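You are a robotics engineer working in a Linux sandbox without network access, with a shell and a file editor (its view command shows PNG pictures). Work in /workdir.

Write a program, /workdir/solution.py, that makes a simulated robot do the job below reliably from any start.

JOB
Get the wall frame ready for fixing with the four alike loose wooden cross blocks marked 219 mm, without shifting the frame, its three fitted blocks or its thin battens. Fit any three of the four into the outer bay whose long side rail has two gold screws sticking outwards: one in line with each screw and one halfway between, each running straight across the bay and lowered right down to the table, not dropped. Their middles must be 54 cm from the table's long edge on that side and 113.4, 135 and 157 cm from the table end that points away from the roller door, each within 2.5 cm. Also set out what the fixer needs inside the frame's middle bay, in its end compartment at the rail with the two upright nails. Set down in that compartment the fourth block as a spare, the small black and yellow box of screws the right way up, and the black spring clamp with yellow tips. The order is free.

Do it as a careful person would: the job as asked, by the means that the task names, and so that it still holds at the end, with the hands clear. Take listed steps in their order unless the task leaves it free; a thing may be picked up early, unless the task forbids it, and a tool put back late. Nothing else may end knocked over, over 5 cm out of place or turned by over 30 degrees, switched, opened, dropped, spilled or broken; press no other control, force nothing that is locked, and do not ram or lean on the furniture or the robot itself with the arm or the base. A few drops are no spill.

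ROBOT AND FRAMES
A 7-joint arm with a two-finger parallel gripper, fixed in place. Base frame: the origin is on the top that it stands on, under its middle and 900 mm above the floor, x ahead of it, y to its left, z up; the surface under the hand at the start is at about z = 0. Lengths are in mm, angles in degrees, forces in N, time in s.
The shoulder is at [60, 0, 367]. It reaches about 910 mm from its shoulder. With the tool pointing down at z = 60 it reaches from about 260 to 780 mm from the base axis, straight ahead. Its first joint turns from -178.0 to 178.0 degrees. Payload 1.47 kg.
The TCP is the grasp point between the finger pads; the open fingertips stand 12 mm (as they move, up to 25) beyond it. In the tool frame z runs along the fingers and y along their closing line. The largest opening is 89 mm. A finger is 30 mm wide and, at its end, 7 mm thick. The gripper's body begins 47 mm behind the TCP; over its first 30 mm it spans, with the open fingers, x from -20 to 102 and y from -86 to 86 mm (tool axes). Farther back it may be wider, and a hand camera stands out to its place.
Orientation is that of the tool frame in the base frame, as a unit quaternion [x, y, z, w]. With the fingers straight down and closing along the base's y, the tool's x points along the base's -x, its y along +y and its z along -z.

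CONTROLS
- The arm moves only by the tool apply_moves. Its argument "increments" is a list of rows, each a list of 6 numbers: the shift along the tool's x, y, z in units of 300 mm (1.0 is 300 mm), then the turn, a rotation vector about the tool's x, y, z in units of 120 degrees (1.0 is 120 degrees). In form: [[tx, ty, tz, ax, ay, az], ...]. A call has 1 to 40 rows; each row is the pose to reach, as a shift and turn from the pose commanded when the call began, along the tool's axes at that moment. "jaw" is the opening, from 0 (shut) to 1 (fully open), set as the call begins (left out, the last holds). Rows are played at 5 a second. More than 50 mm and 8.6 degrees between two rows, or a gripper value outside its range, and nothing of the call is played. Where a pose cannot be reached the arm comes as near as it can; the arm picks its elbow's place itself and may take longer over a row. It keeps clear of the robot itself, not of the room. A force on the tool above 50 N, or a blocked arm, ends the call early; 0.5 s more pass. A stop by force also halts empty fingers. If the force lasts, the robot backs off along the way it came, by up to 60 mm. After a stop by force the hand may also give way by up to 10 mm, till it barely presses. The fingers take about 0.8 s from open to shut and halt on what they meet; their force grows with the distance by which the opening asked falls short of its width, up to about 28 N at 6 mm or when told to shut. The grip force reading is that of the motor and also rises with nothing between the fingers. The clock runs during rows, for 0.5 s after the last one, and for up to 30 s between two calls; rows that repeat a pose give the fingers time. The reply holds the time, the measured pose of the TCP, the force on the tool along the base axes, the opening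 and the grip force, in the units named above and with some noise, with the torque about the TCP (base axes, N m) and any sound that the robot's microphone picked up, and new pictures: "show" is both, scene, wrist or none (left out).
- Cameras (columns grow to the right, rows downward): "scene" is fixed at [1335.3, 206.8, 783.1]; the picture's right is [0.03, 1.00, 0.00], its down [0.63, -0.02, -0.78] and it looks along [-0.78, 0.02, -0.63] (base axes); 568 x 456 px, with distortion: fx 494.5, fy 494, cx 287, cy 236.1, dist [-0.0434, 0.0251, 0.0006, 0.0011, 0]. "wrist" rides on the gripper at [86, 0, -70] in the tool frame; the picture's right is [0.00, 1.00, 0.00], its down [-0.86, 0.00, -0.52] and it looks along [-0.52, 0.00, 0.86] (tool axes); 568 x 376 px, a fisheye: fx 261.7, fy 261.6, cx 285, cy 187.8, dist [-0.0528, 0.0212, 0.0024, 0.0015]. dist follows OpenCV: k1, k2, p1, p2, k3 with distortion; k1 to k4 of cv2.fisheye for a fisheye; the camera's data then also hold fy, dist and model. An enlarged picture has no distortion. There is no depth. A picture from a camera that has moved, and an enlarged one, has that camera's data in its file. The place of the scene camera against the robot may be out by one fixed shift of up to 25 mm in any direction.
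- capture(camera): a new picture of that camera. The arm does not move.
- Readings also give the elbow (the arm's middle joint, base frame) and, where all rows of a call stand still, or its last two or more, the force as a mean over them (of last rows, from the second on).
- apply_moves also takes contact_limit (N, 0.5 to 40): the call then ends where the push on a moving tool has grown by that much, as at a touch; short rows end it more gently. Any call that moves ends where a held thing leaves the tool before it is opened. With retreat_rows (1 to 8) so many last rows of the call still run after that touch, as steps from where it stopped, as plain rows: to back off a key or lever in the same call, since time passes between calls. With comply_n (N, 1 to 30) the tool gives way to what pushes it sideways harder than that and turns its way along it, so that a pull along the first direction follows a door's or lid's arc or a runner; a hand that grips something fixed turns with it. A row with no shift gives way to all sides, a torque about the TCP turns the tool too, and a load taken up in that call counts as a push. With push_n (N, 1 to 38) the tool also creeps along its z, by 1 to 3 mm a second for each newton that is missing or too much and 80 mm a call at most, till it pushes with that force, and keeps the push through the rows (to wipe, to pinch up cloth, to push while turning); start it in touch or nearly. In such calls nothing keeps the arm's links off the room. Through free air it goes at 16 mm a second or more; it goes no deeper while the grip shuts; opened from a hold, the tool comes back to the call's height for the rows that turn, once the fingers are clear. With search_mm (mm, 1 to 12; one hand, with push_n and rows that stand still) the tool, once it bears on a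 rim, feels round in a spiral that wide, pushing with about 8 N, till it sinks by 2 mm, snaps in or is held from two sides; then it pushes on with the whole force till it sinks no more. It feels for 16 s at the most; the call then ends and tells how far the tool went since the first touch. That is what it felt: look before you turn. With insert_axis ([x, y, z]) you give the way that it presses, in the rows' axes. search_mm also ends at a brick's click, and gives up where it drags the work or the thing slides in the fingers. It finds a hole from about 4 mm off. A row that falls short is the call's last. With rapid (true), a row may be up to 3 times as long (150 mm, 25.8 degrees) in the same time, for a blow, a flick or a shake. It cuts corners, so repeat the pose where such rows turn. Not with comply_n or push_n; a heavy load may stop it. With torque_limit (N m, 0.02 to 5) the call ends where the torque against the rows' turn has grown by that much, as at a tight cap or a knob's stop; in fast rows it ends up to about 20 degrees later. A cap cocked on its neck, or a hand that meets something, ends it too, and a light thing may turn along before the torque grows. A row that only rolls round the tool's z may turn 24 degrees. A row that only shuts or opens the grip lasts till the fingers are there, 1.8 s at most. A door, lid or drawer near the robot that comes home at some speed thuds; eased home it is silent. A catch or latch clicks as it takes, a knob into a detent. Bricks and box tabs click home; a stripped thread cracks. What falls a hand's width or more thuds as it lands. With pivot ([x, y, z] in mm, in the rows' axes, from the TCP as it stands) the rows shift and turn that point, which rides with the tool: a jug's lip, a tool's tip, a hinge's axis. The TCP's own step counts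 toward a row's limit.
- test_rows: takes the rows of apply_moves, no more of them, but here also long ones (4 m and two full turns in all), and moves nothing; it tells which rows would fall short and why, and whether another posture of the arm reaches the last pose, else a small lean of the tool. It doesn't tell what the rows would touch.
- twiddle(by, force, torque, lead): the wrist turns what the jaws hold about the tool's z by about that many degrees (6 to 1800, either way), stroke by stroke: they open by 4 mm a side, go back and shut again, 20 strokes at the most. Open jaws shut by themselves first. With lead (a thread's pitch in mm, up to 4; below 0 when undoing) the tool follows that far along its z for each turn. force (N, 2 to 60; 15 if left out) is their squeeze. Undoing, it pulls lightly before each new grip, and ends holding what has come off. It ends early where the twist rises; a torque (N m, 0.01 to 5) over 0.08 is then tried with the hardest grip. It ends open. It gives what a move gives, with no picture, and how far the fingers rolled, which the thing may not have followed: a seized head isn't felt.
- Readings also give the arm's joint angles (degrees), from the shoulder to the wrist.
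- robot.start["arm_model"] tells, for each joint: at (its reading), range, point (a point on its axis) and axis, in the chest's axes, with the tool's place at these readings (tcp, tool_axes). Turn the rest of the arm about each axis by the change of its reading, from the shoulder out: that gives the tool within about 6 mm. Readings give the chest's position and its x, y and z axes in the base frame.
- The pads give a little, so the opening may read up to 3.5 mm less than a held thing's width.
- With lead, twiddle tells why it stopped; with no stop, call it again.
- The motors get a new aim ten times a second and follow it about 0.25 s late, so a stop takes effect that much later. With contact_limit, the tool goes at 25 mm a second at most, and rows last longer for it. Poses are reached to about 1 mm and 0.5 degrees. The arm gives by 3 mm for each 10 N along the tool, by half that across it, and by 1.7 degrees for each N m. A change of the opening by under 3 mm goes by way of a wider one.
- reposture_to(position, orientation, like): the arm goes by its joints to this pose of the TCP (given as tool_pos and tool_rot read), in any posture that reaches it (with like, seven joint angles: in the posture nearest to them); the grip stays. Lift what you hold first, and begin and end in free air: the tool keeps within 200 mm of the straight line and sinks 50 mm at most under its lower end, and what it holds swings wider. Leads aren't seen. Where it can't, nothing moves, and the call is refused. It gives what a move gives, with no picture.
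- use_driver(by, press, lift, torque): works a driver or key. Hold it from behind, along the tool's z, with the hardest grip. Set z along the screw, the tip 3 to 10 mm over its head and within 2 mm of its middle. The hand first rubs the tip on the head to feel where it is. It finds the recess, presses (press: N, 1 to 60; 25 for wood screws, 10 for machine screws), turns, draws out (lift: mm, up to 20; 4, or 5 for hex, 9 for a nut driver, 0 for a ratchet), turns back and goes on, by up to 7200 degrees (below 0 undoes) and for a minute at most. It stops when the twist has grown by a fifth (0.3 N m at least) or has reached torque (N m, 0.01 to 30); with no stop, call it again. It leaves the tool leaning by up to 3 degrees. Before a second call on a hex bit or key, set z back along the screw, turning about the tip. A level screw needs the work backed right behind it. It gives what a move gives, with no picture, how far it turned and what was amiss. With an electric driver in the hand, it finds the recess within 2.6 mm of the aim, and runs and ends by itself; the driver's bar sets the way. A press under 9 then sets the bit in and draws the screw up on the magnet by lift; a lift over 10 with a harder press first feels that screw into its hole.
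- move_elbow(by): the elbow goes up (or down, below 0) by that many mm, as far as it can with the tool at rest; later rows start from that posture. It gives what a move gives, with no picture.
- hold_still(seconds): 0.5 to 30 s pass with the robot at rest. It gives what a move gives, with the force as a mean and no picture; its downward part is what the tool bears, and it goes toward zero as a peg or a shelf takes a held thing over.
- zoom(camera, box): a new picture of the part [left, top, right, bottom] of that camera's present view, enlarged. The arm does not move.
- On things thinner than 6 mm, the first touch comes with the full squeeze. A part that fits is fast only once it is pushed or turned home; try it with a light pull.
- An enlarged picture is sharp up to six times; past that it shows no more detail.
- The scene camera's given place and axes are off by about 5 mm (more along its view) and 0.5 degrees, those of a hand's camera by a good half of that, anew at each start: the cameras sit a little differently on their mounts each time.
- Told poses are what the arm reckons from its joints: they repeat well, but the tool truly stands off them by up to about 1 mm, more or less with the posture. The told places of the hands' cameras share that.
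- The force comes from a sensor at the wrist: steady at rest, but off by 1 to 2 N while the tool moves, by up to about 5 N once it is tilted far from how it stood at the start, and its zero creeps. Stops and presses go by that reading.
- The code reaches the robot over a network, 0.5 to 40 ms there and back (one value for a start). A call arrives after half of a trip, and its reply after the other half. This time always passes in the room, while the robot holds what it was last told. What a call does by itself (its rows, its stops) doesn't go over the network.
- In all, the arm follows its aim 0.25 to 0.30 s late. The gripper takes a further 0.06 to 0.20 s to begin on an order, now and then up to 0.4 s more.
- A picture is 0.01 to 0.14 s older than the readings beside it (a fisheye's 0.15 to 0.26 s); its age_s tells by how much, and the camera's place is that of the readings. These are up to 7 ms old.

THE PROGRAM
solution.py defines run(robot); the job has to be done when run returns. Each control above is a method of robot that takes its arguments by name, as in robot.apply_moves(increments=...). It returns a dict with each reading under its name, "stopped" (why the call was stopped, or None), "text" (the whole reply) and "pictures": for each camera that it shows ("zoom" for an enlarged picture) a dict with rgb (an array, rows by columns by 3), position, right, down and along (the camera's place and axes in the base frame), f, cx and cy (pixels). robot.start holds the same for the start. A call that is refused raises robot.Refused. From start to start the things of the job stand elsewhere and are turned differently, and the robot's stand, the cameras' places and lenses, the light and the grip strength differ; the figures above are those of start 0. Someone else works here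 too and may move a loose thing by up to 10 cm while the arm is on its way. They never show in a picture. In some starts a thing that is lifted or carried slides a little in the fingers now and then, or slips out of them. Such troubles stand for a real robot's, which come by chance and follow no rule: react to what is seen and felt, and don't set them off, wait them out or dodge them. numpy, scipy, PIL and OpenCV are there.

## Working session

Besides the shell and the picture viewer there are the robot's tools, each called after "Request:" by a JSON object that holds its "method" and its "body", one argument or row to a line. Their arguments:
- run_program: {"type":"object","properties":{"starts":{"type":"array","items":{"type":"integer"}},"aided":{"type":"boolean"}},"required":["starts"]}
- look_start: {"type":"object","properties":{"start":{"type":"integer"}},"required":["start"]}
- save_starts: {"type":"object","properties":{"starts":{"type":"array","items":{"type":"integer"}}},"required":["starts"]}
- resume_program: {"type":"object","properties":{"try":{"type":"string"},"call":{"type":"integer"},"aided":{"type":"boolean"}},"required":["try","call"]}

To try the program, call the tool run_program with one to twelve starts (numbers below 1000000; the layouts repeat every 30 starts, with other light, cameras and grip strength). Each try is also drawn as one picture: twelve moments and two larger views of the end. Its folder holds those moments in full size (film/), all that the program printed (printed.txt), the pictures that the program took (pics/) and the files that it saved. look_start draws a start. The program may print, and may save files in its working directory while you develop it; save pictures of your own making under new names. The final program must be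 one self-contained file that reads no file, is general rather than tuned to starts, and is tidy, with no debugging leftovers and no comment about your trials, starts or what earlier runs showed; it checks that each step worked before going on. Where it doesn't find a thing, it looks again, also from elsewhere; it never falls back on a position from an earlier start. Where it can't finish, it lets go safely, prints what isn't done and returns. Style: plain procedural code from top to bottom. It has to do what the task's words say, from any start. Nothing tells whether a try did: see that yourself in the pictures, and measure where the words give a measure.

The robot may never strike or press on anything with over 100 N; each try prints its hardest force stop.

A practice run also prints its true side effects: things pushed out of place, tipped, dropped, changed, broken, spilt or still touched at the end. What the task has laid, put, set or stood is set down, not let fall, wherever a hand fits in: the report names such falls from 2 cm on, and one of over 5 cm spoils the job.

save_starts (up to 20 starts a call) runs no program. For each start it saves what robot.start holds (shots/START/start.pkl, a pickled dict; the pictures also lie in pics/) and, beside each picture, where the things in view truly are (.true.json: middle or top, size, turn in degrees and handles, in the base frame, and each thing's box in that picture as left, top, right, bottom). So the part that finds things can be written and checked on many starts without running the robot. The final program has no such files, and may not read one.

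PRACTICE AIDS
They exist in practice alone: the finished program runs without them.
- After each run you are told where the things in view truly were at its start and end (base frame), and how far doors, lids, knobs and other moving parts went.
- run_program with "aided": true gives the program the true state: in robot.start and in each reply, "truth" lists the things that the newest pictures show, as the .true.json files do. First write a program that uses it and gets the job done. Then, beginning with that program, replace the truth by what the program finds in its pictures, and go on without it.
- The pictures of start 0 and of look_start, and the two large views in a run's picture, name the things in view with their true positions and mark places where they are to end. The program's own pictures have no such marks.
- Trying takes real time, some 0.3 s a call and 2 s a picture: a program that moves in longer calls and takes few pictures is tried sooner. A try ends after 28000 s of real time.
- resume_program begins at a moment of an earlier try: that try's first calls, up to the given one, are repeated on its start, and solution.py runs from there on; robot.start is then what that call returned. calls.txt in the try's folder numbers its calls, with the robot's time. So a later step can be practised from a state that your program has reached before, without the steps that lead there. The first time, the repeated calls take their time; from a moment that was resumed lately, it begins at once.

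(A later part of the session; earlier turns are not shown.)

```bash
cd /workdir && cat src/c_find.py
```

```text
# ---------------------------------------------------------------- finding things

def stroke_kernel(strokes, yaw, step):
    """A filter that sums weighted means over strokes (start, end, width, weight), turned by yaw."""
    size = int(max(np.hypot(*point) + stroke[2] for stroke in strokes for point in stroke[:2]) / step) + 1
    kernel = np.zeros((2 * size + 1, 2 * size + 1), np.float32)
    turn = pose_of(yaw=yaw)[:2, :2]
    for start, end, width, weight in strokes:
        start, end = turn @ start, turn @ end
        side = unit(end - start)[::-1] * [-width / 2, width / 2]
        outline = np.array([start + side, end + side, end - side, start - side]) / step + size
        patch = np.zeros(kernel.shape, np.uint8)
        cv2.fillConvexPoly(patch, np.round(outline[:, ::-1] * 16).astype(np.int32), 1, shift=4)
        kernel += patch * np.float32(weight / patch.sum())
    return kernel


def search(layers, area, step, yaws, count, spacing=12):
    """The best places (score, x, y, yaw) for a pattern of strokes on plan views, best first."""
    best = np.full(layers[0][0].shape, -np.inf)
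    best_yaw = np.zeros(best.shape)
    for yaw in yaws:
        score = sum(cv2.filter2D(plan, -1, stroke_kernel(strokes, yaw, step), borderType=cv2.BORDER_CONSTANT)
                    for plan, strokes in layers)
        best_yaw[score > best] = yaw
        best = np.maximum(best, score)
    window = np.ones((2 * int(spacing / step) + 1,) * 2)
    peaks = sorted(np.argwhere(best == cv2.dilate(best, window)), key=lambda cell: -best[tuple(cell)])
    return [(best[a, b], area[0] + a * step, area[2] + b * step, best_yaw[a, b]) for a, b in peaks[:count]]


def outlined(length, width, rim):
    """Strokes for a rectangle that stands out from a rim around it."""
    x, y = length / 2, width / 2 + 2 + rim / 2
    return [((-x + 2, 0), (x - 2, 0), width - 5, 1), ((-x, y), (x, y), rim, -0.4), ((-x, -y), (x, -y), rim, -0.4),
            ((x + 3, 0), (x + 3 + rim, 0), width, -0.1), ((-x - 3, 0), (-x - 3 - rim, 0), width, -0.1)]


def edge_samples(lines, spacing):
    """Points, directions, outward directions and line numbers along lines (start, end, outward)."""
    rows = []
    for number, (start, end, outward) in enumerate(lines):
        start, end = np.array(start, float), np.array(end, float)
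        count = max(3, int(np.linalg.norm(end - start) / spacing))
        rows += [np.r_[start + (end - start) * share, unit(end - start), outward, number]
                 for share in (np.arange(count) + 1) / (count + 1)]
    rows = np.array(rows).reshape(-1, 10)
    return rows[:, 0:3], rows[:, 3:6], rows[:, 6:9], rows[:, 9].astype(int)


def top_edges(solid):
    """The two long and the two short edges of a solid's top."""
    x0, x1, y0, y1, _, z = solid
    return [((x0, y0, z), (x1, y0, z), (0, -1, 0)), ((x0, y1, z), (x1, y1, z), (0, 1, 0)),
            ((x0, y0, z), (x0, y1, z), (-1, 0, 0)), ((x1, y0, z), (x1, y1, z), (1, 0, 0))]


def find_edges(view, layer, pose, samples, reach, obstacles):
    """Across each edge sample, the innermost clear step down of the layer within reach."""
    points, along, outward, numbers = samples
    eye, placed = view["pose"][:3, 3], carry_points(pose, points)
    along, outward = along @ pose[:3, :3].T, outward @ pose[:3, :3].T
    across = unit(np.cross(along, placed - eye))
    across *= np.sign((across * outward).sum(1, keepdims=True))
    pixel = np.linalg.norm(placed - eye, axis=1) / view["f"]
    offsets = np.linspace(-1, 1, 61) * (reach + 2.5 * pixel[:, None])
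    profile, seen = 0, ~hidden_by(obstacles, eye, placed + 2 * across)
    for slide in (-2, 0, 2):
        pixels = project(view, (placed + slide * along)[:, None] + offsets[..., None] * across[:, None])
        profile = profile + sample(view[layer], pixels) / 3
        seen &= sample(view["free"], pixels).min(1) > 0.99
    found, strength = np.zeros(len(points)), np.zeros(len(points))
    for k in np.flatnonzero(seen):
        here = offsets[k]
        drop = np.interp(here - 1.2 * pixel[k], here, profile[k]) - np.interp(here + 1.2 * pixel[k], here, profile[k])
        drop[abs(here) > reach + pixel[k]] = np.nan
        peaks = 1 + np.flatnonzero((drop[1:-1] >= drop[:-2]) & (drop[1:-1] > drop[2:]) & (drop[1:-1] > 0.04))
        if len(peaks):
            first = peaks[drop[peaks] > 0.5 * drop[peaks].max()][0]
            found[k], strength[k] = here[first], drop[first]
    return dict(points=points[seen], numbers=numbers[seen], across=across[seen], pixel=pixel[seen],
                targets=(placed + found[:, None] * across)[seen], clear=strength[seen] > 0)


def fit_edges(views, layer, pose_at, start, samples_for, reaches, obstacles=(), stiffness=1e-3):
    """Fit the pose pose_at(values) to a thing's edges. Gives the values and, for each edge that
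    shows, the share of it that lies where the fit puts it."""
    values = np.array(start, float)
    for reach in reaches:
        pose = pose_at(values)
        parts = [find_edges(view, layer, pose, samples_for(view, pose), reach, obstacles) for view in views]
        edges = {key: np.concatenate([part[key] for part in parts]) for key in parts[0]}

        def misses(trial):
            gaps = ((carry_points(pose_at(trial), edges["points"]) - edges["targets"]) * edges["across"]).sum(1)
            return gaps / (edges["pixel"] + 0.2)

        def residuals(trial):
            return np.r_[misses(trial)[edges["clear"]], stiffness * (trial - start)]

        values = least_squares(residuals, values, loss="cauchy", f_scale=max(0.5, reach / 4), max_nfev=20).x
    good = edges["clear"] & (abs(misses(values)) < 1.3)
    return values, {number: good[edges["numbers"] == number].mean() for number in set(edges["numbers"])}


def frame_obstacles(frame):
    return [(frame, solid) for solid in RAILS + STUDS + FITTINGS]


def find_frame(views):
    """The frame's pose from the light tops of its rails and studs, or None."""
    step, middle = 4.0, np.array([230.0, 200.0])

    def strips(*ends):
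        strokes = []
        for start, end in ends:
            side = unit(np.subtract(end, start))[::-1] * [-16, 16]
            strokes += [(start - middle + side * k, end - middle + side * k, 14 - 6 * abs(k), 1 - 1.5 * abs(k))
                        for k in (-1, 0, 1)]
        return strokes

    rails = strips(((-9.5, -19), (-9.5, 450)), ((0, -9.5), (500, -9.5)))
    studs = strips(((230.5, 20), (230.5, 450)), ((468.5, 20), (468.5, 350)))
    layers = [(plan_view(views, "light", TABLE, step, RAIL_TOP), rails),
              (plan_view(views, "light", TABLE, step, STUD_TOP), studs)]
    _, x, y, yaw = search(layers, TABLE, step, np.arange(-30, 30.1, 1.5), 1)[0]
    corner = carry_points(pose_of((x, y, 0), yaw), [*-middle, 0])
    lines = top_edges((20, 500, -19, 0, 0, RAIL_TOP))[:2]
    for x0, x1, _, _, _, top in RAILS[:1] + STUDS:
        lines += top_edges((x0, x1, 30, 560, 0, top))[2:]
    samples = edge_samples(lines, 20)
    values, shares = fit_edges(views, "light", lambda v: pose_of((v[0], v[1], 0), v[2]), [*corner[:2], yaw],
                               lambda *_: samples, (7, 3, 1.5))
    if len(shares) < 6 or np.mean(list(shares.values())) < 0.6:
        return None
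    return pose_of((values[0], values[1], 0), values[2])


def find_screws(views, frame):
    """Where the two gold screws stick out of the side rail, along the frame's y, or None."""
    along = np.arange(0, 620, 0.5)
    points = np.stack(np.broadcast_arrays(np.arange(-58, -27, 1.0)[:, None], along, SCREW_HEIGHT), -1)
    signal = np.zeros(len(along))
    for view in views:
        pixels = project(view, carry_points(frame, points))
        gold = np.median(sample(view["gold"], pixels), axis=0)
        seen = sample(view["free"], pixels).min(0) > 0.99
        ridge = np.convolve(gold, np.ones(5) / 5, "same")
        ridge -= np.maximum(np.roll(ridge, 14), np.roll(ridge, -14))
        signal = np.maximum(signal, ridge * (seen & np.roll(seen, 18) & np.roll(seen, -18)))
    span = SLOTS_FROM_TABLE_END[2] - SLOTS_FROM_TABLE_END[0]
    apart = abs(along - along[:, None] - span) < 25
    pairs = np.minimum(signal, signal[:, None]) * apart + 0.1 * (signal + signal[:, None]) * apart
    near, far = np.unravel_index(pairs.argmax(), pairs.shape)
    return (along[near], along[far]) if min(signal[near], signal[far]) > 0.05 else None


def make_thing(kind, size, x, y, yaw, quality=1.0):
    return {"kind": kind, "size": size, "pose": pose_of((x, y, size[2] / 2), yaw), "quality": quality, "lost": False}


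def thing_solids(thing):
    return CLAMP_SOLIDS if thing["kind"] == "clamp" else [centred(thing["size"])]


def obstacles_of(things):
    return [(thing["pose"], solid) for thing in things for solid in thing_solids(thing)]


def fit_block(views, size, x, y, yaw, frame, obstacles):
    """A block of this size near this place, fitted to the edges of its light top. One that spans the bay
    has its ends against the wood, so only its sides count."""
    lines, start = top_edges(centred(size)), inverse(frame) @ pose_of((x, y, 0), yaw)
    spans = abs(start[0, 3] - BAY / 2) < 15 and start[1, 3] > 0 and abs(wrapped(yaw_of(start), 180)) < 8
    samples = edge_samples(lines[:2] if spans else lines, 12)

    def pose_at(v):
        return frame @ pose_of((BAY / 2 if spans else v[0], v[1], size[2] / 2), v[2])

    values, shares = fit_edges(views, "light", pose_at, [*start[:2, 3], yaw_of(start)], lambda *_: samples,
                               (7, 3, 1.5), obstacles)
    sides, ends = [shares.get(k, 0) for k in (0, 1)], [shares[k] for k in (2, 3) if k in shares] or [float(spans)]
    quality = min(np.mean(sides), 0.25 + min(sides), 0.35 + np.mean(ends))
    return make_thing("block", size, *pose_at(values)[:2, 3], yaw_of(pose_at(values)), quality)


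def find_blocks(views, area, frame, obstacles, size=UPRIGHT):
    plan = plan_view(views, "light", area, 2.5, size[2], obstacles)
    found = search([(plan, outlined(size[0], size[1], 7))], area, 2.5, np.arange(0, 180, 2.5), 16)
    return [fit_block(views, size, x, y, yaw, frame, obstacles) for score, x, y, yaw in found if score > 0.07]


def box_outline(view, pose):
    """Edge samples along the box's dark outline: the foot of a wall that faces the camera, else its rim."""
    eye, top, lines = carry_points(inverse(pose), view["pose"][:3, 3]), BOX[2] / 2, []
    for rim, foot in zip(top_edges(centred(BOX_RIM) + (0, top)), top_edges(centred(BOX_FOOT) + (0, -top))):
        facing = unit(eye - np.add(*rim[:2]) / 2) @ rim[2]
        lines += [rim] if facing < 0.3 else [foot] if facing > 0.42 else []
    return edge_samples(lines, 8)


def find_box(views, area, obstacles):
    """The box of screws, standing with its grey contents up."""
    body = [((-47, 0), (47, 0), 55, 0.7)] + outlined(125, 85, 14)[1:]
    layers = [(plan_view(views, "painted", area, 3, BOX[2] / 2, obstacles), body),
              (plan_view(views, "grey", area, 3, BOX[2] - 8, obstacles), [((-35, 0), (35, 0), 36, 0.3)])]
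    boxes = []
    for score, x, y, yaw in search(layers, area, 3, np.arange(0, 180, 6), 3, 40):
        if score > 0.5:
            values, shares = fit_edges(views, "painted", lambda v: pose_of((v[0], v[1], BOX[2] / 2), v[2]),
                                       [x, y, yaw], box_outline, (12, 6, 3), obstacles)
            boxes.append(make_thing("box", BOX, *values, score * np.mean(list(shares.values()) or [0]) ** 0.5))
    return boxes


def find_clamp(views, area, obstacles):
    def both_sides(lines, width, weight):
        return [((a[0], side * a[1]), (b[0], side * b[1]), width, weight / len(lines) / 2)
                for a, b in lines for side in (-1, 1)]

    around = both_sides([((-30, 43), (10, 37)), ((10, 37), (55, 35)), ((-70, 7), (-30, 4))], 7, -0.5)
    patterns = {"dark": both_sides(CLAMP_LEVERS, 11, 0.5) + around,
                "yellow": both_sides(CLAMP_TIPS, 8, 0.5) + both_sides(CLAMP_LEVERS[:2], 11, -0.25) + around}
    yaws = np.arange(0, 360, 6)
    for step in (3.0, 1.0):
        layers = [(plan_view(views, layer, area, step, 15, obstacles), strokes) for layer, strokes in patterns.items()]
        score, x, y, yaw = search(layers, area, step, yaws, 1)[0]
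        area, yaws = (x - 100, x + 100, y - 100, y + 100), yaw + np.arange(-6, 6.1, 1.0)
    return [make_thing("clamp", CLAMP, x, y, yaw, score)]
```

```bash
cd /workdir && cat src/d_arm.py src/e_plan.py
```

```text
# ---------------------------------------------------------------- the arm

def note(arm, reply):
    """Take over a reply's readings. Gives whether its call was stopped."""
    arm["tool"] = pose_of(reply["tool_pos"])
    arm["tool"][:3, :3] = Rotation.from_quat(reply["tool_rot"]).as_matrix()
    arm["force"], arm["torque"] = np.array(reply["contact_force"]), np.array(reply["torque"])
    arm["width"] = reply["grip_width"]
    return bool(reply["stopped"])


def spare_reach(tool):
    """How much farther the arm could stretch with the tool at this pose."""
    wrist = tool[:3, 3] - TOOL_LENGTH * tool[:3, 2] - SHOULDER
    along = wrist @ tool[:3, 2]
    return STRETCH - np.hypot(along, np.sqrt(wrist @ wrist - along ** 2) - WRIST_OFFSET)


def bearing(place):
    return np.degrees(np.arctan2(place[1] - SHOULDER[1], place[0] - SHOULDER[0]))


def wrist_twist(tool):
    return wrapped(bearing(tool[:3, 3]) - yaw_of(tool))


def forward(model, angles):
    """The tool's pose and its Jacobian at these joint angles."""
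    turn, shift, points, axes = np.eye(3), np.array([0, 0, SHOULDER[2]]), [], []
    for point, axis, angle in zip(model["point"], model["axis"], np.radians(angles - np.array(model["at"]))):
        points.append(turn @ point + shift)
        axes.append(unit(turn @ axis))
        step = Rotation.from_rotvec(axes[-1] * angle).as_matrix()
        turn, shift = step @ turn, step @ (shift - points[-1]) + points[-1]
    tool = pose_of(turn @ model["tcp"] + shift)
    tool[:3, :3] = turn @ np.array(model["tool_axes"]).T
    return tool, np.hstack([np.cross(axes, tool[:3, 3] - points) / 300, axes]).T


def posture(model, goal):
    """Joint angles that reach the pose with the elbow up and the upper arm untwisted."""
    angles = np.array([bearing(goal[:3, 3]), 20, 0, 110, 0, 50, wrist_twist(goal)])
    free = [0, 1, 3, 4, 5, 6]
    for _ in range(40):
        tool, jacobian = forward(model, angles)
        miss = np.r_[(goal - tool)[:3, 3] / 300, Rotation.from_matrix(goal[:3, :3] @ tool[:3, :3].T).as_rotvec()]
        if np.linalg.norm(miss) < 2e-3:
            break
        jacobian = jacobian[:, free]
        step = np.degrees(np.linalg.solve(jacobian.T @ jacobian + 1e-3 * np.eye(6), jacobian.T @ miss))
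        angles[free] += step * min(1, 15 / abs(step).max())
    return angles


def move(arm, goal, step=30.0, turn=6.0, start=None, **options):
    """Go straight to a pose, by rows of at most this step and turn. Gives whether it was stopped."""
    way = inverse(arm["tool"] if start is None else start) @ goal
    shift, spin = way[:3, 3], Rotation.from_matrix(way[:3, :3]).as_rotvec(degrees=True)
    count = int(np.clip(np.ceil(max(np.linalg.norm(shift) / step, np.linalg.norm(spin) / turn)), 1, 37))
    rows = [(np.r_[shift / 300, spin / 120] * min(row + 1, count) / count).tolist() for row in range(count + 3)]
    reply = arm["robot"].apply_moves(increments=rows, **options)
    stopped = note(arm, reply)
    DEBUG("move", goal, arm, reply)
    return stopped


def set_opening(arm, opening):
    reply = arm["robot"].apply_moves(increments=[[0.0] * 6] * 2, jaw=float(min(1.0, opening / FULL_OPENING)))
    note(arm, reply)
    DEBUG("jaw %.1f" % opening, None, arm, reply)


def settle(arm):
    note(arm, arm["robot"].hold_still(seconds=0.5))


def raised(arm, tool):
    """The pose above this one at which the hand and what it holds pass over everything."""
    lowest = carry_points(tool, np.vstack([hand_points(30), arm["load"]]))[:, 2].min()
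    return shifted(tool, (0, 0, max(0.0, PASSING_HEIGHT - lowest)))


def rise(arm):
    above = raised(arm, arm["tool"])
    if above[2, 3] > arm["tool"][2, 3] + 3:
        move(arm, above, step=20)


def travel(arm, goal, opening=None):
    """Rise clear, set the opening, then swing over to the pose or as near above it as is clear."""
    rise(arm)
    if opening and abs(arm["width"] - opening) > 1:
        set_opening(arm, opening)
    goal = raised(arm, goal)
    like = posture(arm["robot"].start["arm_model"], goal)
    reply = arm["robot"].reposture_to(position=goal[:3, 3].tolist(), like=like.tolist(),
                                      orientation=Rotation.from_matrix(goal[:3, :3]).as_quat().tolist())
    settle(arm)
    DEBUG("travel", goal, arm, reply)


def look(arm, box=None):
    """A view from the hand camera, or an enlarged part of it."""
    if box is None:
        picture = arm["robot"].capture(camera="wrist")["pictures"]["wrist"]
    else:
        picture = arm["robot"].zoom(camera="wrist", box=box)["pictures"]["zoom"]
    return make_view(picture, arm["tool"], arm["width"], arm["mount_error"])


def put_camera(arm, x, y, z, yaw, pitch):
    turned = hand_pose((x, y, z), yaw, pitch)
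    travel(arm, shifted(turned, -turned[:3, :3] @ CAMERA_IN_TOOL), FULL_OPENING)


# ---------------------------------------------------------------- planning

def clearance(points, obstacles):
    """The least distance from the points to the obstacles, up to ROOMY; below 0 inside one."""
    points, least = np.ascontiguousarray(points[points[:, 2] < PASSING_HEIGHT].T), ROOMY
    for pose, solid in obstacles if points.size else ():
        local = pose[:3, :3].T @ (points - pose[:3, 3:])
        outside = np.maximum(np.c_[list(solid[0::2])] - local, local - np.c_[list(solid[1::2])])
        farthest = outside.max(0)
        if farthest.min() < least:
            least = min(least, (np.linalg.norm(np.maximum(outside, 0), axis=0) + np.minimum(farthest, 0)).min())
    return least


def crowding(points, obstacles):
    gap = clearance(points, obstacles)
    return 60 / gap - 60 / ROOMY if gap > 1.5 else np.inf


def strain(tool):
    """The cost of a pose near the end of the arm's reach or of its wrist's turn."""
    spare = min(spare_reach(tool), spare_reach(raised_by(tool, HOVER)))
    twist = abs(wrist_twist(tool))
    return 80 / spare + twist / 90 if spare > 6 and twist < 160 else np.inf


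def hand_cost(tool, opening, obstacles):
    cost = strain(tool)
    return cost + crowding(carry_points(tool, hand_points(opening)), obstacles) if cost < np.inf else cost


def load_points(thing):
    return np.vstack([surface_points(solid, 6) for solid in thing_solids(thing)])


@functools.lru_cache(None)
def grips_for(size, rolls):
    """Ways to take a thing of this size, the most comfortable first. "before" is the tool in the thing's axes as it
    comes down, "after" the same once the closing fingers have drawn the thing into line with them."""
    width, offsets, overlaps, play = GRIPS[size]
    top, grips = size[2] / 2, []
    for offset, overlap, pitch, roll, yaw in itertools.product(offsets, overlaps, (0, 10, 18, 26), rolls, (0, 180)):
        depth = min(overlap, (2 * top - 3 - 16 * np.sin(np.radians(pitch))) / np.cos(np.radians(pitch)))
        pinch = (offset, 0, top - depth * np.cos(np.radians(pitch)) / 2)
        back = pose_of((0, 0, depth / 2 - fingertip_depth(width)))
        needed = width * np.cos(np.radians(roll)) + depth * np.sin(np.radians(abs(roll)))
        cost = 0.05 * abs(offset - offsets[0]) + 0.3 * (overlaps[0] - depth) + 0.06 * pitch + 0.4 * abs(roll)
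        for extra, more in ((play, 0), (0.6 * play, 3)):
            grips.append({"cost": cost + more, "width": width, "opening": min(FULL_OPENING, round(needed + extra)),
                          "before": pose_of(pinch, 0, 0, roll) @ hand_pose((0, 0, 0), yaw, pitch) @ back,
                          "after": hand_pose(pinch, yaw, pitch) @ back, "key": (offset, overlap, pitch, yaw)})
    return sorted(grips, key=lambda grip: grip["cost"])


def taking_cost(thing, grip, obstacles):
    tool = thing["pose"] @ grip["before"]
    cost = hand_cost(tool, grip["opening"], obstacles)
    if cost < np.inf and not np.allclose(grip["before"], grip["after"]):
        cost += crowding(carry_points(tool @ inverse(grip["after"]), load_points(thing)), obstacles)
    return cost


def best_place(grip, places, obstacles):
    """The cheapest of the (cost, pose) places, which come cheapest first, for a thing held in this grip."""
    best = np.inf, None
    for cost, pose in places:
        if cost >= best[0]:
            break
        tool = pose @ grip["after"]
        if cost + strain(tool) < best[0]:
            cost += hand_cost(tool, release_opening(grip), obstacles)
            best = (cost, pose) if cost < best[0] else best
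    return best


def best_move(scene, things, places_for, rolls=(0, -10, 10, -18, 18, -25, 25, -32, 32)):
    """The cheapest (thing, grip, pose) for taking one of the things to one of its places, or None."""
    best = np.inf, None
    for thing in things:
        places, obstacles = sorted(places_for(thing), key=lambda place: place[0]), surroundings(scene, thing)
        chosen = {}
        for grip in grips_for(thing["size"], rolls) if places else ():
            if grip["cost"] + places[0][0] >= best[0]:
                break
            if grip["key"] not in chosen:
                chosen[grip["key"]] = best_place(grip, places, obstacles)
            cost, pose = chosen[grip["key"]]
            if cost + grip["cost"] < best[0]:
                cost += grip["cost"] + taking_cost(thing, grip, obstacles)
                best = (cost, (thing, grip, pose)) if cost < best[0] else best
    return best[1]


def release_opening(grip):
    return min(FULL_OPENING, grip["width"] + 11)


def in_frame(scene, thing):
    """The thing's x, y and yaw in the frame's axes."""
    pose = inverse(scene["frame"]) @ thing["pose"]
    return pose[0, 3], pose[1, 3], yaw_of(pose)


def on_table(scene, thing, x, y, yaw):
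    return scene["frame"] @ pose_of((x, y, thing["size"][2] / 2), yaw)


def surroundings(scene, thing):
    return frame_obstacles(scene["frame"]) + obstacles_of([other for other in scene["things"] if other is not thing])


def margin_in(area, pose, thing):
    """How far inside the area the thing's outline stays at this pose in the frame's axes."""
    points = carry_points(pose, np.vstack([corners(solid) for solid in thing_solids(thing)]))[:, :2]
    return min((points.min(0) - area[0::2]).min(), (area[1::2] - points.max(0)).min())


def entry_places(scene, block, slot):
    """Where the block can come down aslant into the bay, on its way to this slot."""
    places, obstacles, points = [], surroundings(scene, block), load_points(block)
    for y, yaw in itertools.product(slot + np.arange(-200, 61, 15), (ENTRY_YAW, -ENTRY_YAW)):
        pose = on_table(scene, block, BAY / 2, y, yaw)
        swung = scene["frame"] @ hand_pose((BAY / 2, y, 45), 0, 20)
        if y > 0 and spare_reach(swung) > 20 and clearance(carry_points(pose, points), obstacles) > 9:
            places += [(0.03 * abs(y - slot), pose @ pose_of(yaw=turn)) for turn in (0, 180)]
    return places


def store_places(scene, thing):
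    """Where the thing can be set down in the compartment, in its own share of it if that is free."""
    places, obstacles, points = [], surroundings(scene, thing), load_points(thing)
    share = np.array(SHARES[thing["kind"]], float)
    xs, ys = np.arange(COMPARTMENT[0] + 5, COMPARTMENT[1], 10), np.arange(COMPARTMENT[2], COMPARTMENT[3], 20)
    for x, y, yaw in itertools.product(xs, ys, range(0, 180, 15)):
        for turn in (0, 180):
            local = pose_of((x, y, 0), yaw + turn)
            inside, own = margin_in(np.array(COMPARTMENT), local, thing), margin_in(share, local, thing)
            if inside > 16 and own > -30:
                pose = on_table(scene, thing, x, y, yaw + turn)
                cost = 60 / min(inside - 12, 20) - 0.5 * min(own, 0) + crowding(carry_points(pose, points), obstacles)
                places += [(cost, pose)] if cost < np.inf else []
    return places


def square_places(scene, block, slot):
    """Where the block can be swung square to the bay, as near to its slot as the hand gets."""
    _, y, yaw = in_frame(scene, block)
    yaw -= wrapped(yaw, 180)
    ends = [slot, *np.arange(min(y, slot) - 60, max(y, slot) + 30, 8)]
    return [(0.25 * min(abs(end - slot), 20) + 0.03 * abs(end - slot), on_table(scene, block, BAY / 2, end, yaw))
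            for end in ends if end > 50]


def best_push(scene, block, slot):
    """The block, its slot and the tool's first and last pose for pushing it there with both fingers, or None."""
    _, y, _ = in_frame(scene, block)
    side, obstacles, best = np.sign(slot - y), surroundings(scene, block), (np.inf, None)
    for pitch, yaw in itertools.product((0, 10, 18, 25, 32), (90, -90)):
        tool = hand_pose((BAY / 2, 0, 0), yaw, pitch * side * np.sign(yaw))
        points = carry_points(tool, hand_points(PUSH_OPENING))
        lift = 3.5 - points[:, 2].min()
        lead = (side * points[points[:, 2] + lift < block["size"][2], 1]).max() + block["size"][1] / 2
        ends = [scene["frame"] @ shifted(tool, (0, at, lift)) for at in (y - side * (lead + 14), slot - side * lead)]
        cost = 0.1 * pitch + sum(hand_cost(end, PUSH_OPENING, obstacles) for end in ends)
        if cost < best[0]:
            best = cost, (block, slot, ends)
    return best[1]
```

```bash
cd /workdir && cat src/f_job.py src/z_dbg.py
```

```text
# ---------------------------------------------------------------- keeping track of the things

def in_sight(views, thing, obstacles):
    """Whether the views show most of the thing's top from near enough."""
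    length, width, height = thing["size"]
    points = carry_points(thing["pose"], grid_points(centred((length, width)), 9, height / 2))
    seen = np.zeros(points.shape[:2], bool)
    for view in views:
        eye = view["pose"][:3, 3]
        steep = np.linalg.norm((points - eye)[..., :2], axis=-1) < 1.3 * (eye[2] - points[..., 2])
        seen |= steep & (sample(view["free"], project(view, points)) > 0.99) & ~hidden_by(obstacles, eye, points)
    return seen.mean() > 0.7


def area_around(place, reach):
    return place[0] - reach, place[0] + reach, place[1] - reach, place[1] + reach


def find_again(scene, views, thing, obstacles):
    """The thing as the views show it at about its known place, or None."""
    place, yaw = thing["pose"][:3, 3], yaw_of(thing["pose"])
    if thing["kind"] == "block":
        found = [fit_block(views, thing["size"], *place[:2], yaw, scene["frame"], obstacles)]
    else:
        found = (find_box if thing["kind"] == "box" else find_clamp)(views, area_around(place, 110), obstacles)
    for again in found:
        if thing["kind"] == "box" and abs(wrapped(yaw_of(again["pose"]) - yaw)) > 90:
            again["pose"] = again["pose"] @ pose_of(yaw=180)
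        same = np.linalg.norm(again["pose"][:3, 3] - place) < 15 and abs(wrapped(yaw_of(again["pose"]) - yaw)) < 15
        if same and again["quality"] > 0.85 * SURE[thing["kind"]]:
            return again
    return None


def could_be_loose(scene, thing):
    """Neither a fitted part of the frame nor in the same place as a thing that is known."""
    x, y, _ = in_frame(scene, thing)
    if x > -19 and y > (FITTINGS[2][2] if x < BAY else COMPARTMENT[3] - 15):
        return False
    spine = np.linspace([-0.45, 0, 0], [0.45, 0, 0], 30) * thing["size"]
    known = frame_obstacles(scene["frame"]) + obstacles_of(things_of(scene))
    return clearance(carry_points(thing["pose"], spine), known) > 2


def things_of(scene, kind=None):
    """The things, or those of one kind, whose places are known."""
    return [thing for thing in scene["things"] if kind in (None, thing["kind"]) and not thing["lost"]]


def missing(scene, kind=None):
    return len(things_of(scene, kind)) < COUNTS.get(kind, sum(COUNTS.values()))


def take_in(scene, found):
    """Add the best of these finds as far as things are missing; each replaces the nearest lost one."""
    for thing in sorted(found, key=lambda thing: -thing["quality"]):
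        if missing(scene, thing["kind"]) and thing["quality"] > SURE[thing["kind"]] and could_be_loose(scene, thing):
            DEBUG("found", thing)
            lost = [old for old in scene["things"] if old["lost"] and old["kind"] == thing["kind"]]
            if lost:
                min(lost, key=lambda old: np.linalg.norm((old["pose"] - thing["pose"])[:2, 3])).update(thing)
            else:
                scene["things"].append(thing)


def update_things(scene, views, area, things):
    """Check those of the things that are in sight, and search the area for what is missing."""
    for thing in things:
        obstacles = surroundings(scene, thing)
        if in_sight(views, thing, obstacles):
            again = find_again(scene, views, thing, obstacles)
            DEBUG("again", again, thing)
            thing.update(again or {"lost": True})
    obstacles = frame_obstacles(scene["frame"]) + obstacles_of(things_of(scene))
    for kind, finder in (("box", find_box), ("clamp", find_clamp)):
        if missing(scene, kind):
            take_in(scene, finder(views, area, obstacles))
    for size in (UPRIGHT, FLAT):
        if missing(scene, "block"):
            take_in(scene, find_blocks(views, area, scene["frame"], obstacles, size))


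def look_round(arm, places):
    views = []
    for place in places:
        put_camera(arm, *place)
        views.append(look(arm))
    return views


def survey(arm, scene):
    """Look over the whole table, and again from other places if something does not show."""
    for places in (SURVEY, SECOND_SURVEY):
        update_things(scene, look_round(arm, places), TABLE, scene["things"])
        if not missing(scene):
            break


def glance(arm, scene, things):
    update_things(scene, [look(arm)], area_around(arm["tool"][:3, 3], 250), things)


def find_workplace(arm, scene):
    """Find how the camera sits, the frame, the things and the three slots. Gives whether that worked."""
    views = []
    for places in (SURVEY, SECOND_SURVEY):
        views += look_round(arm, places)
        error = find_mount_error(views)
        arm["mount_error"] = np.zeros(6) if error is None else error
        views = [dict(view, pose=camera_pose(view, arm["mount_error"])) for view in views]
        scene["frame"] = find_frame(views)
        if error is not None and scene["frame"] is not None:
            break
    else:
        return False
    update_things(scene, views, TABLE, [])
    for y, height in ((220, 380), (270, 400), (170, 360)):
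        put_camera(arm, *carry_points(scene["frame"], (-25, y, height)), yaw_of(scene["frame"]), 15)
        screws = find_screws([look(arm, [u - 85, 70, u + 85, 170]) for u in (130, 285, 440)], scene["frame"])
        if screws:
            scene["slots"] = np.mean(screws) + SLOTS_FROM_TABLE_END - np.mean(SLOTS_FROM_TABLE_END[[0, 2]]) + 1
            DEBUG("slots", scene["slots"], scene["frame"], arm["mount_error"])
            return True
    return False


# ---------------------------------------------------------------- handling

def take(arm, scene, thing, grip):
    """Come down round the thing, looking on the way, and close on it. Gives whether it is held."""
    planned = thing["pose"]
    travel(arm, raised_by(planned @ grip["before"], HOVER), FULL_OPENING)
    near = [other for other in scene["things"] if np.linalg.norm((other["pose"] - planned)[:2, 3]) < 200]
    glance(arm, scene, [other for other in near if other is thing or not is_placed(scene, other)])
    if has_left(thing, planned) or taking_cost(thing, grip, surroundings(scene, thing)) == np.inf:
        return False
    planned = thing["pose"]
    move(arm, raised_by(planned @ grip["before"], LOW_HOVER), step=20, jaw=grip["opening"] / FULL_OPENING)
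    glance(arm, scene, [thing])
    if has_left(thing, planned):
        return False
    if thing["kind"] != "block":
        thing["pose"] = planned
    goal = thing["pose"] @ grip["before"]
    if not move(arm, goal, step=5, contact_limit=4) or arm["tool"][2, 3] < goal[2, 3] + 3:
        set_opening(arm, 0)
        settle(arm)
        if holds(arm, grip):
            return True
        set_opening(arm, grip["opening"])
    thing["lost"] = True
    return False


def has_left(thing, pose):
    way = inverse(pose) @ thing["pose"]
    return thing["lost"] or np.linalg.norm(way[:3, 3]) > 8 or abs(yaw_of(way)) > 10


def holds(arm, grip):
    return abs(arm["width"] + 1.5 - grip["width"]) < 3 + 0.1 * grip["width"]


def let_go(arm, grip):
    set_opening(arm, release_opening(grip))
    arm["load"] = np.zeros((0, 3))


def set_down(arm, goal):
    """Lower the held thing until the table bears it. Gives whether it got there."""
    if arm["tool"][2, 3] > goal[2, 3] + 10:
        move(arm, raised_by(goal, 7), step=10, contact_limit=4)
    if arm["tool"][2, 3] > goal[2, 3] + 25:
        return False
    move(arm, raised_by(goal, -5), step=1.0, contact_limit=4)
    return True


def check_from_above(arm, scene, thing, pose):
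    """Draw the hand back and see where the thing really is."""
    thing["pose"] = pose
    move(arm, raised_by(arm["tool"], HOVER), step=20)
    set_opening(arm, FULL_OPENING)
    glance(arm, scene, [thing])


def bring(arm, scene, thing, grip, place):
    """Carry the thing to this place and set it down there."""
    if not take(arm, scene, thing, grip):
        return False
    arm["load"] = carry_points(inverse(grip["after"]), load_points(thing))
    DEBUG("shot", arm)
    rise(arm)
    DEBUG("shot", arm)
    if holds(arm, grip):
        travel(arm, place @ grip["after"])
    DEBUG("shot", arm)
    if not holds(arm, grip) or not set_down(arm, place @ grip["after"]):
        arm["load"], thing["lost"] = np.zeros((0, 3)), True
        return False
    let_go(arm, grip)
    check_from_above(arm, scene, thing, place)


def square_up(arm, scene, block, grip, place):
    """Swing a block that stands aslant in the bay square to it, giving way to the rail and the stud."""
    if not take(arm, scene, block, grip):
        return False
    across, rest = scene["frame"][:3, 0], arm["force"]
    slant = wrapped(yaw_of(block["pose"]) - yaw_of(place))
    aim = raised_by(arm["tool"], 2)
    move(arm, aim)
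    settle(arm)
    rest, aside = arm["force"], 0.0
    for yaw in [angle for angle in SWING if angle < abs(slant)]:
        for _ in range(4):
            goal = shifted(place, aside * across + (0, 0, 2)) @ pose_of(yaw=np.sign(slant) * yaw) @ grip["after"]
            move(arm, goal, step=8, turn=2.5, start=aim)
            aim, push = goal, (arm["force"] - rest) @ across
            DEBUG("swing", yaw, aside, push, arm["force"] - rest, arm["torque"])
            if abs(push) < 1.5:
                break
            aside += np.sign(push) * (0.25 + 0.15 * abs(push))
    move(arm, raised_by(aim, -7), step=1.0, start=aim, contact_limit=4)
    let_go(arm, grip)
    check_from_above(arm, scene, block, place)


def push_home(arm, scene, block, slot, ends):
    """Slide a block that stands square in the bay along it to its slot."""
    travel(arm, ends[0], PUSH_OPENING)
    if move(arm, ends[0], step=10, contact_limit=4):
        return False
    move(arm, ends[1], step=5, contact_limit=8)
    move(arm, shifted(arm["tool"], 10 * unit((ends[0] - ends[1])[:3, 3])))
    check_from_above(arm, scene, block, on_table(scene, block, BAY / 2, slot, 0))


# ---------------------------------------------------------------- the job

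def is_square(scene, block):
    return abs(wrapped(in_frame(scene, block)[2], 180)) < 3


def is_stored(scene, thing):
    return margin_in(np.array(COMPARTMENT), inverse(scene["frame"]) @ thing["pose"], thing) > 10


def is_in_bay(scene, thing):
    local = inverse(scene["frame"]) @ thing["pose"]
    return thing["size"] == UPRIGHT and margin_in(np.array([0, BAY, 0, np.inf]), local, thing) > -6


def is_placed(scene, thing):
    return is_in_bay(scene, thing) or is_stored(scene, thing)


def is_fitted(scene, block, slot):
    return block is not None and is_square(scene, block) and abs(in_frame(scene, block)[1] - slot) < SLOT_TOLERANCE


def blocks_by_slot(scene):
    """For each slot, the far one first, the block that is at it or can be slid to it along the bay, or None."""
    in_bay = [(in_frame(scene, thing)[1], thing) for thing in scene["things"] if is_in_bay(scene, thing)]
    pairs = []
    for slot in scene["slots"][::-1]:
        free = [(y, block) for y, block in in_bay if not any(block is taken for _, taken in pairs)
                and not any(is_fitted(scene, block, other) for other in scene["slots"] if other != slot)
                and not any((between - y) * (between - slot) < 0 for between, _ in in_bay)]
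        pairs.append((slot, min(free, key=lambda pair: abs(pair[0] - slot))[1] if free else None))
    return pairs


def left_to_do(scene):
    left = [f"the block at {slot:.0f} mm along the bay" for slot, block in blocks_by_slot(scene)
            if not is_fitted(scene, block, slot)]
    return left + [f"the {kind} in the compartment" for kind in COUNTS
                   if not any(is_stored(scene, thing) for thing in things_of(scene, kind))]


def bay_step(scene, loose):
    """The next step toward filling the slots, the far one first, or None."""
    for slot, block in blocks_by_slot(scene):
        if block is None:
            blocks = [thing for thing in loose if thing["size"] == UPRIGHT]
            action, plan = bring, best_move(scene, blocks, lambda thing: entry_places(scene, thing, slot))
        elif block["lost"] or is_fitted(scene, block, slot):
            continue
        elif is_square(scene, block):
            action, plan = push_home, best_push(scene, block, slot)
        else:
            action, plan = square_up, best_move(scene, [block], lambda thing: square_places(scene, thing, slot), (0,))
        if plan:
            return action, *plan
    return None


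def store_step(scene, loose):
    """The next step toward setting out the compartment, or None."""
    wanted = sum(block is None for _, block in blocks_by_slot(scene))
    for kind in ("box", "clamp", "block"):
        things = [thing for thing in loose if thing["kind"] == kind]
        if kind == "block" and sum(thing["size"] == UPRIGHT for thing in things) <= wanted:
            things = [thing for thing in things if thing["size"] == FLAT]
        if not any(is_stored(scene, thing) for thing in scene["things"] if thing["kind"] == kind):
            plan = best_move(scene, things, lambda thing: store_places(scene, thing))
            if plan:
                return bring, *plan
    return None


def next_step(scene):
    """The next thing to do, as a function and its arguments, or None."""
    in_bay = [block for _, block in blocks_by_slot(scene)]
    loose = [thing for thing in things_of(scene) if not any(thing is block for block in in_bay)]
    return bay_step(scene, loose) or store_step(scene, loose)


def do_job(arm, scene):
    """Work step by step until a look over the whole table shows nothing more that can be done."""
    surveyed = False
    for _ in range(MOST_STEPS):
        step = next_step(scene) if surveyed or not missing(scene) else None
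        if step:
            DEBUG("step", step[0].__name__, *step[1:])
            step[0](arm, scene, *step[1:])
        elif surveyed:
            return
        else:
            survey(arm, scene)
        surveyed = not step


def run(robot):
    arm = {"robot": robot, "mount_error": np.zeros(6), "load": np.zeros((0, 3))}
    scene = {"frame": None, "slots": None, "things": []}
    note(arm, robot.start)
    if not find_workplace(arm, scene):
        print("Nothing is done: the frame or its two gold screws were not found.")
        return
    do_job(arm, scene)
    left = left_to_do(scene)
    print("Not done: " + ", ".join(left) if left else "The job is done.")


import time as _time
def _p(T): return '(%.1f %.1f %.1f|%.1f)' % (*T[:3, 3], yaw_of(T))
def _t(t): return 'None' if t is None else '%s%s%s q%.2f' % (t['kind'], '-flat' if t['size'] == FLAT else '', _p(t['pose']), t['quality'])
_n = [0]
def DEBUG(*a):
    try: _debug(*a)
    except Exception as e: open('debug.txt', 'a').write('debug failed %r\n' % e)
def _debug(tag, *a):
    np.set_printoptions(precision=2, suppress=True, linewidth=200)
    out = None
    if tag in ('move', 'travel') or tag.startswith('jaw'):
        goal, arm, reply = a
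        err = '' if goal is None else 'err %s %.2f' % (np.round((arm['tool'] - goal)[:3, 3], 1), np.degrees(Rotation.from_matrix(arm['tool'][:3, :3] @ goal[:3, :3].T).magnitude()))
        out = '  %s t%.1f %s %s F%s T%s w%.1f f%.0f %s %s' % (tag, reply['time_s'], _p(arm['tool']), err, arm['force'], arm['torque'], arm['width'], reply['finger_force'], (reply['stopped'] or '')[:70], reply.get('sound', ''))
        extra = [l for l in reply['text'].splitlines() if 'sound' in l.lower() or 'heard' in l.lower()]
        if extra: out += ' ' + ' '.join(extra)
    elif tag == 'again':
        if a[0] is not a[1]: out = '  again %s -> %s' % (_t(a[1]), _t(a[0]))
    elif tag == 'found': out = '  found ' + _t(a[0])
    elif tag == 'step':
        out = 'STEP %s %s cpu %.0f' % (a[0], _t(a[1]), _time.process_time())
        if isinstance(a[2], dict): out += ' %s %s %s -> %s' % (a[2]['key'], a[2]['opening'], 'rolled' * (not np.allclose(a[2]['before'], a[2]['after'])), _p(a[3]))
    elif tag == 'shot':
        r = a[0]['robot'].capture(camera='wrist'); out = '  shot'
        tr = r.get('truth') or []
        for t in (tr.get('things', []) if isinstance(tr, dict) else tr):
            if 'centre' in t and np.linalg.norm(np.array(t['centre']) - a[0]['tool'][:3, 3]) < 90 and t['name'][:3] in ('219', 'box', 'spr'):
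                out += ' %s in tool %s tilt %s z %s' % (t['name'][:3], carry_points(inverse(a[0]['tool']), t['centre']).round(1), t['tilt'], t['foot_top_z'])
    else: out = ' '.join([tag] + [str(x) for x in a])
    if out:
        with open('debug.txt', 'a') as f: f.write(out + '\n')
```

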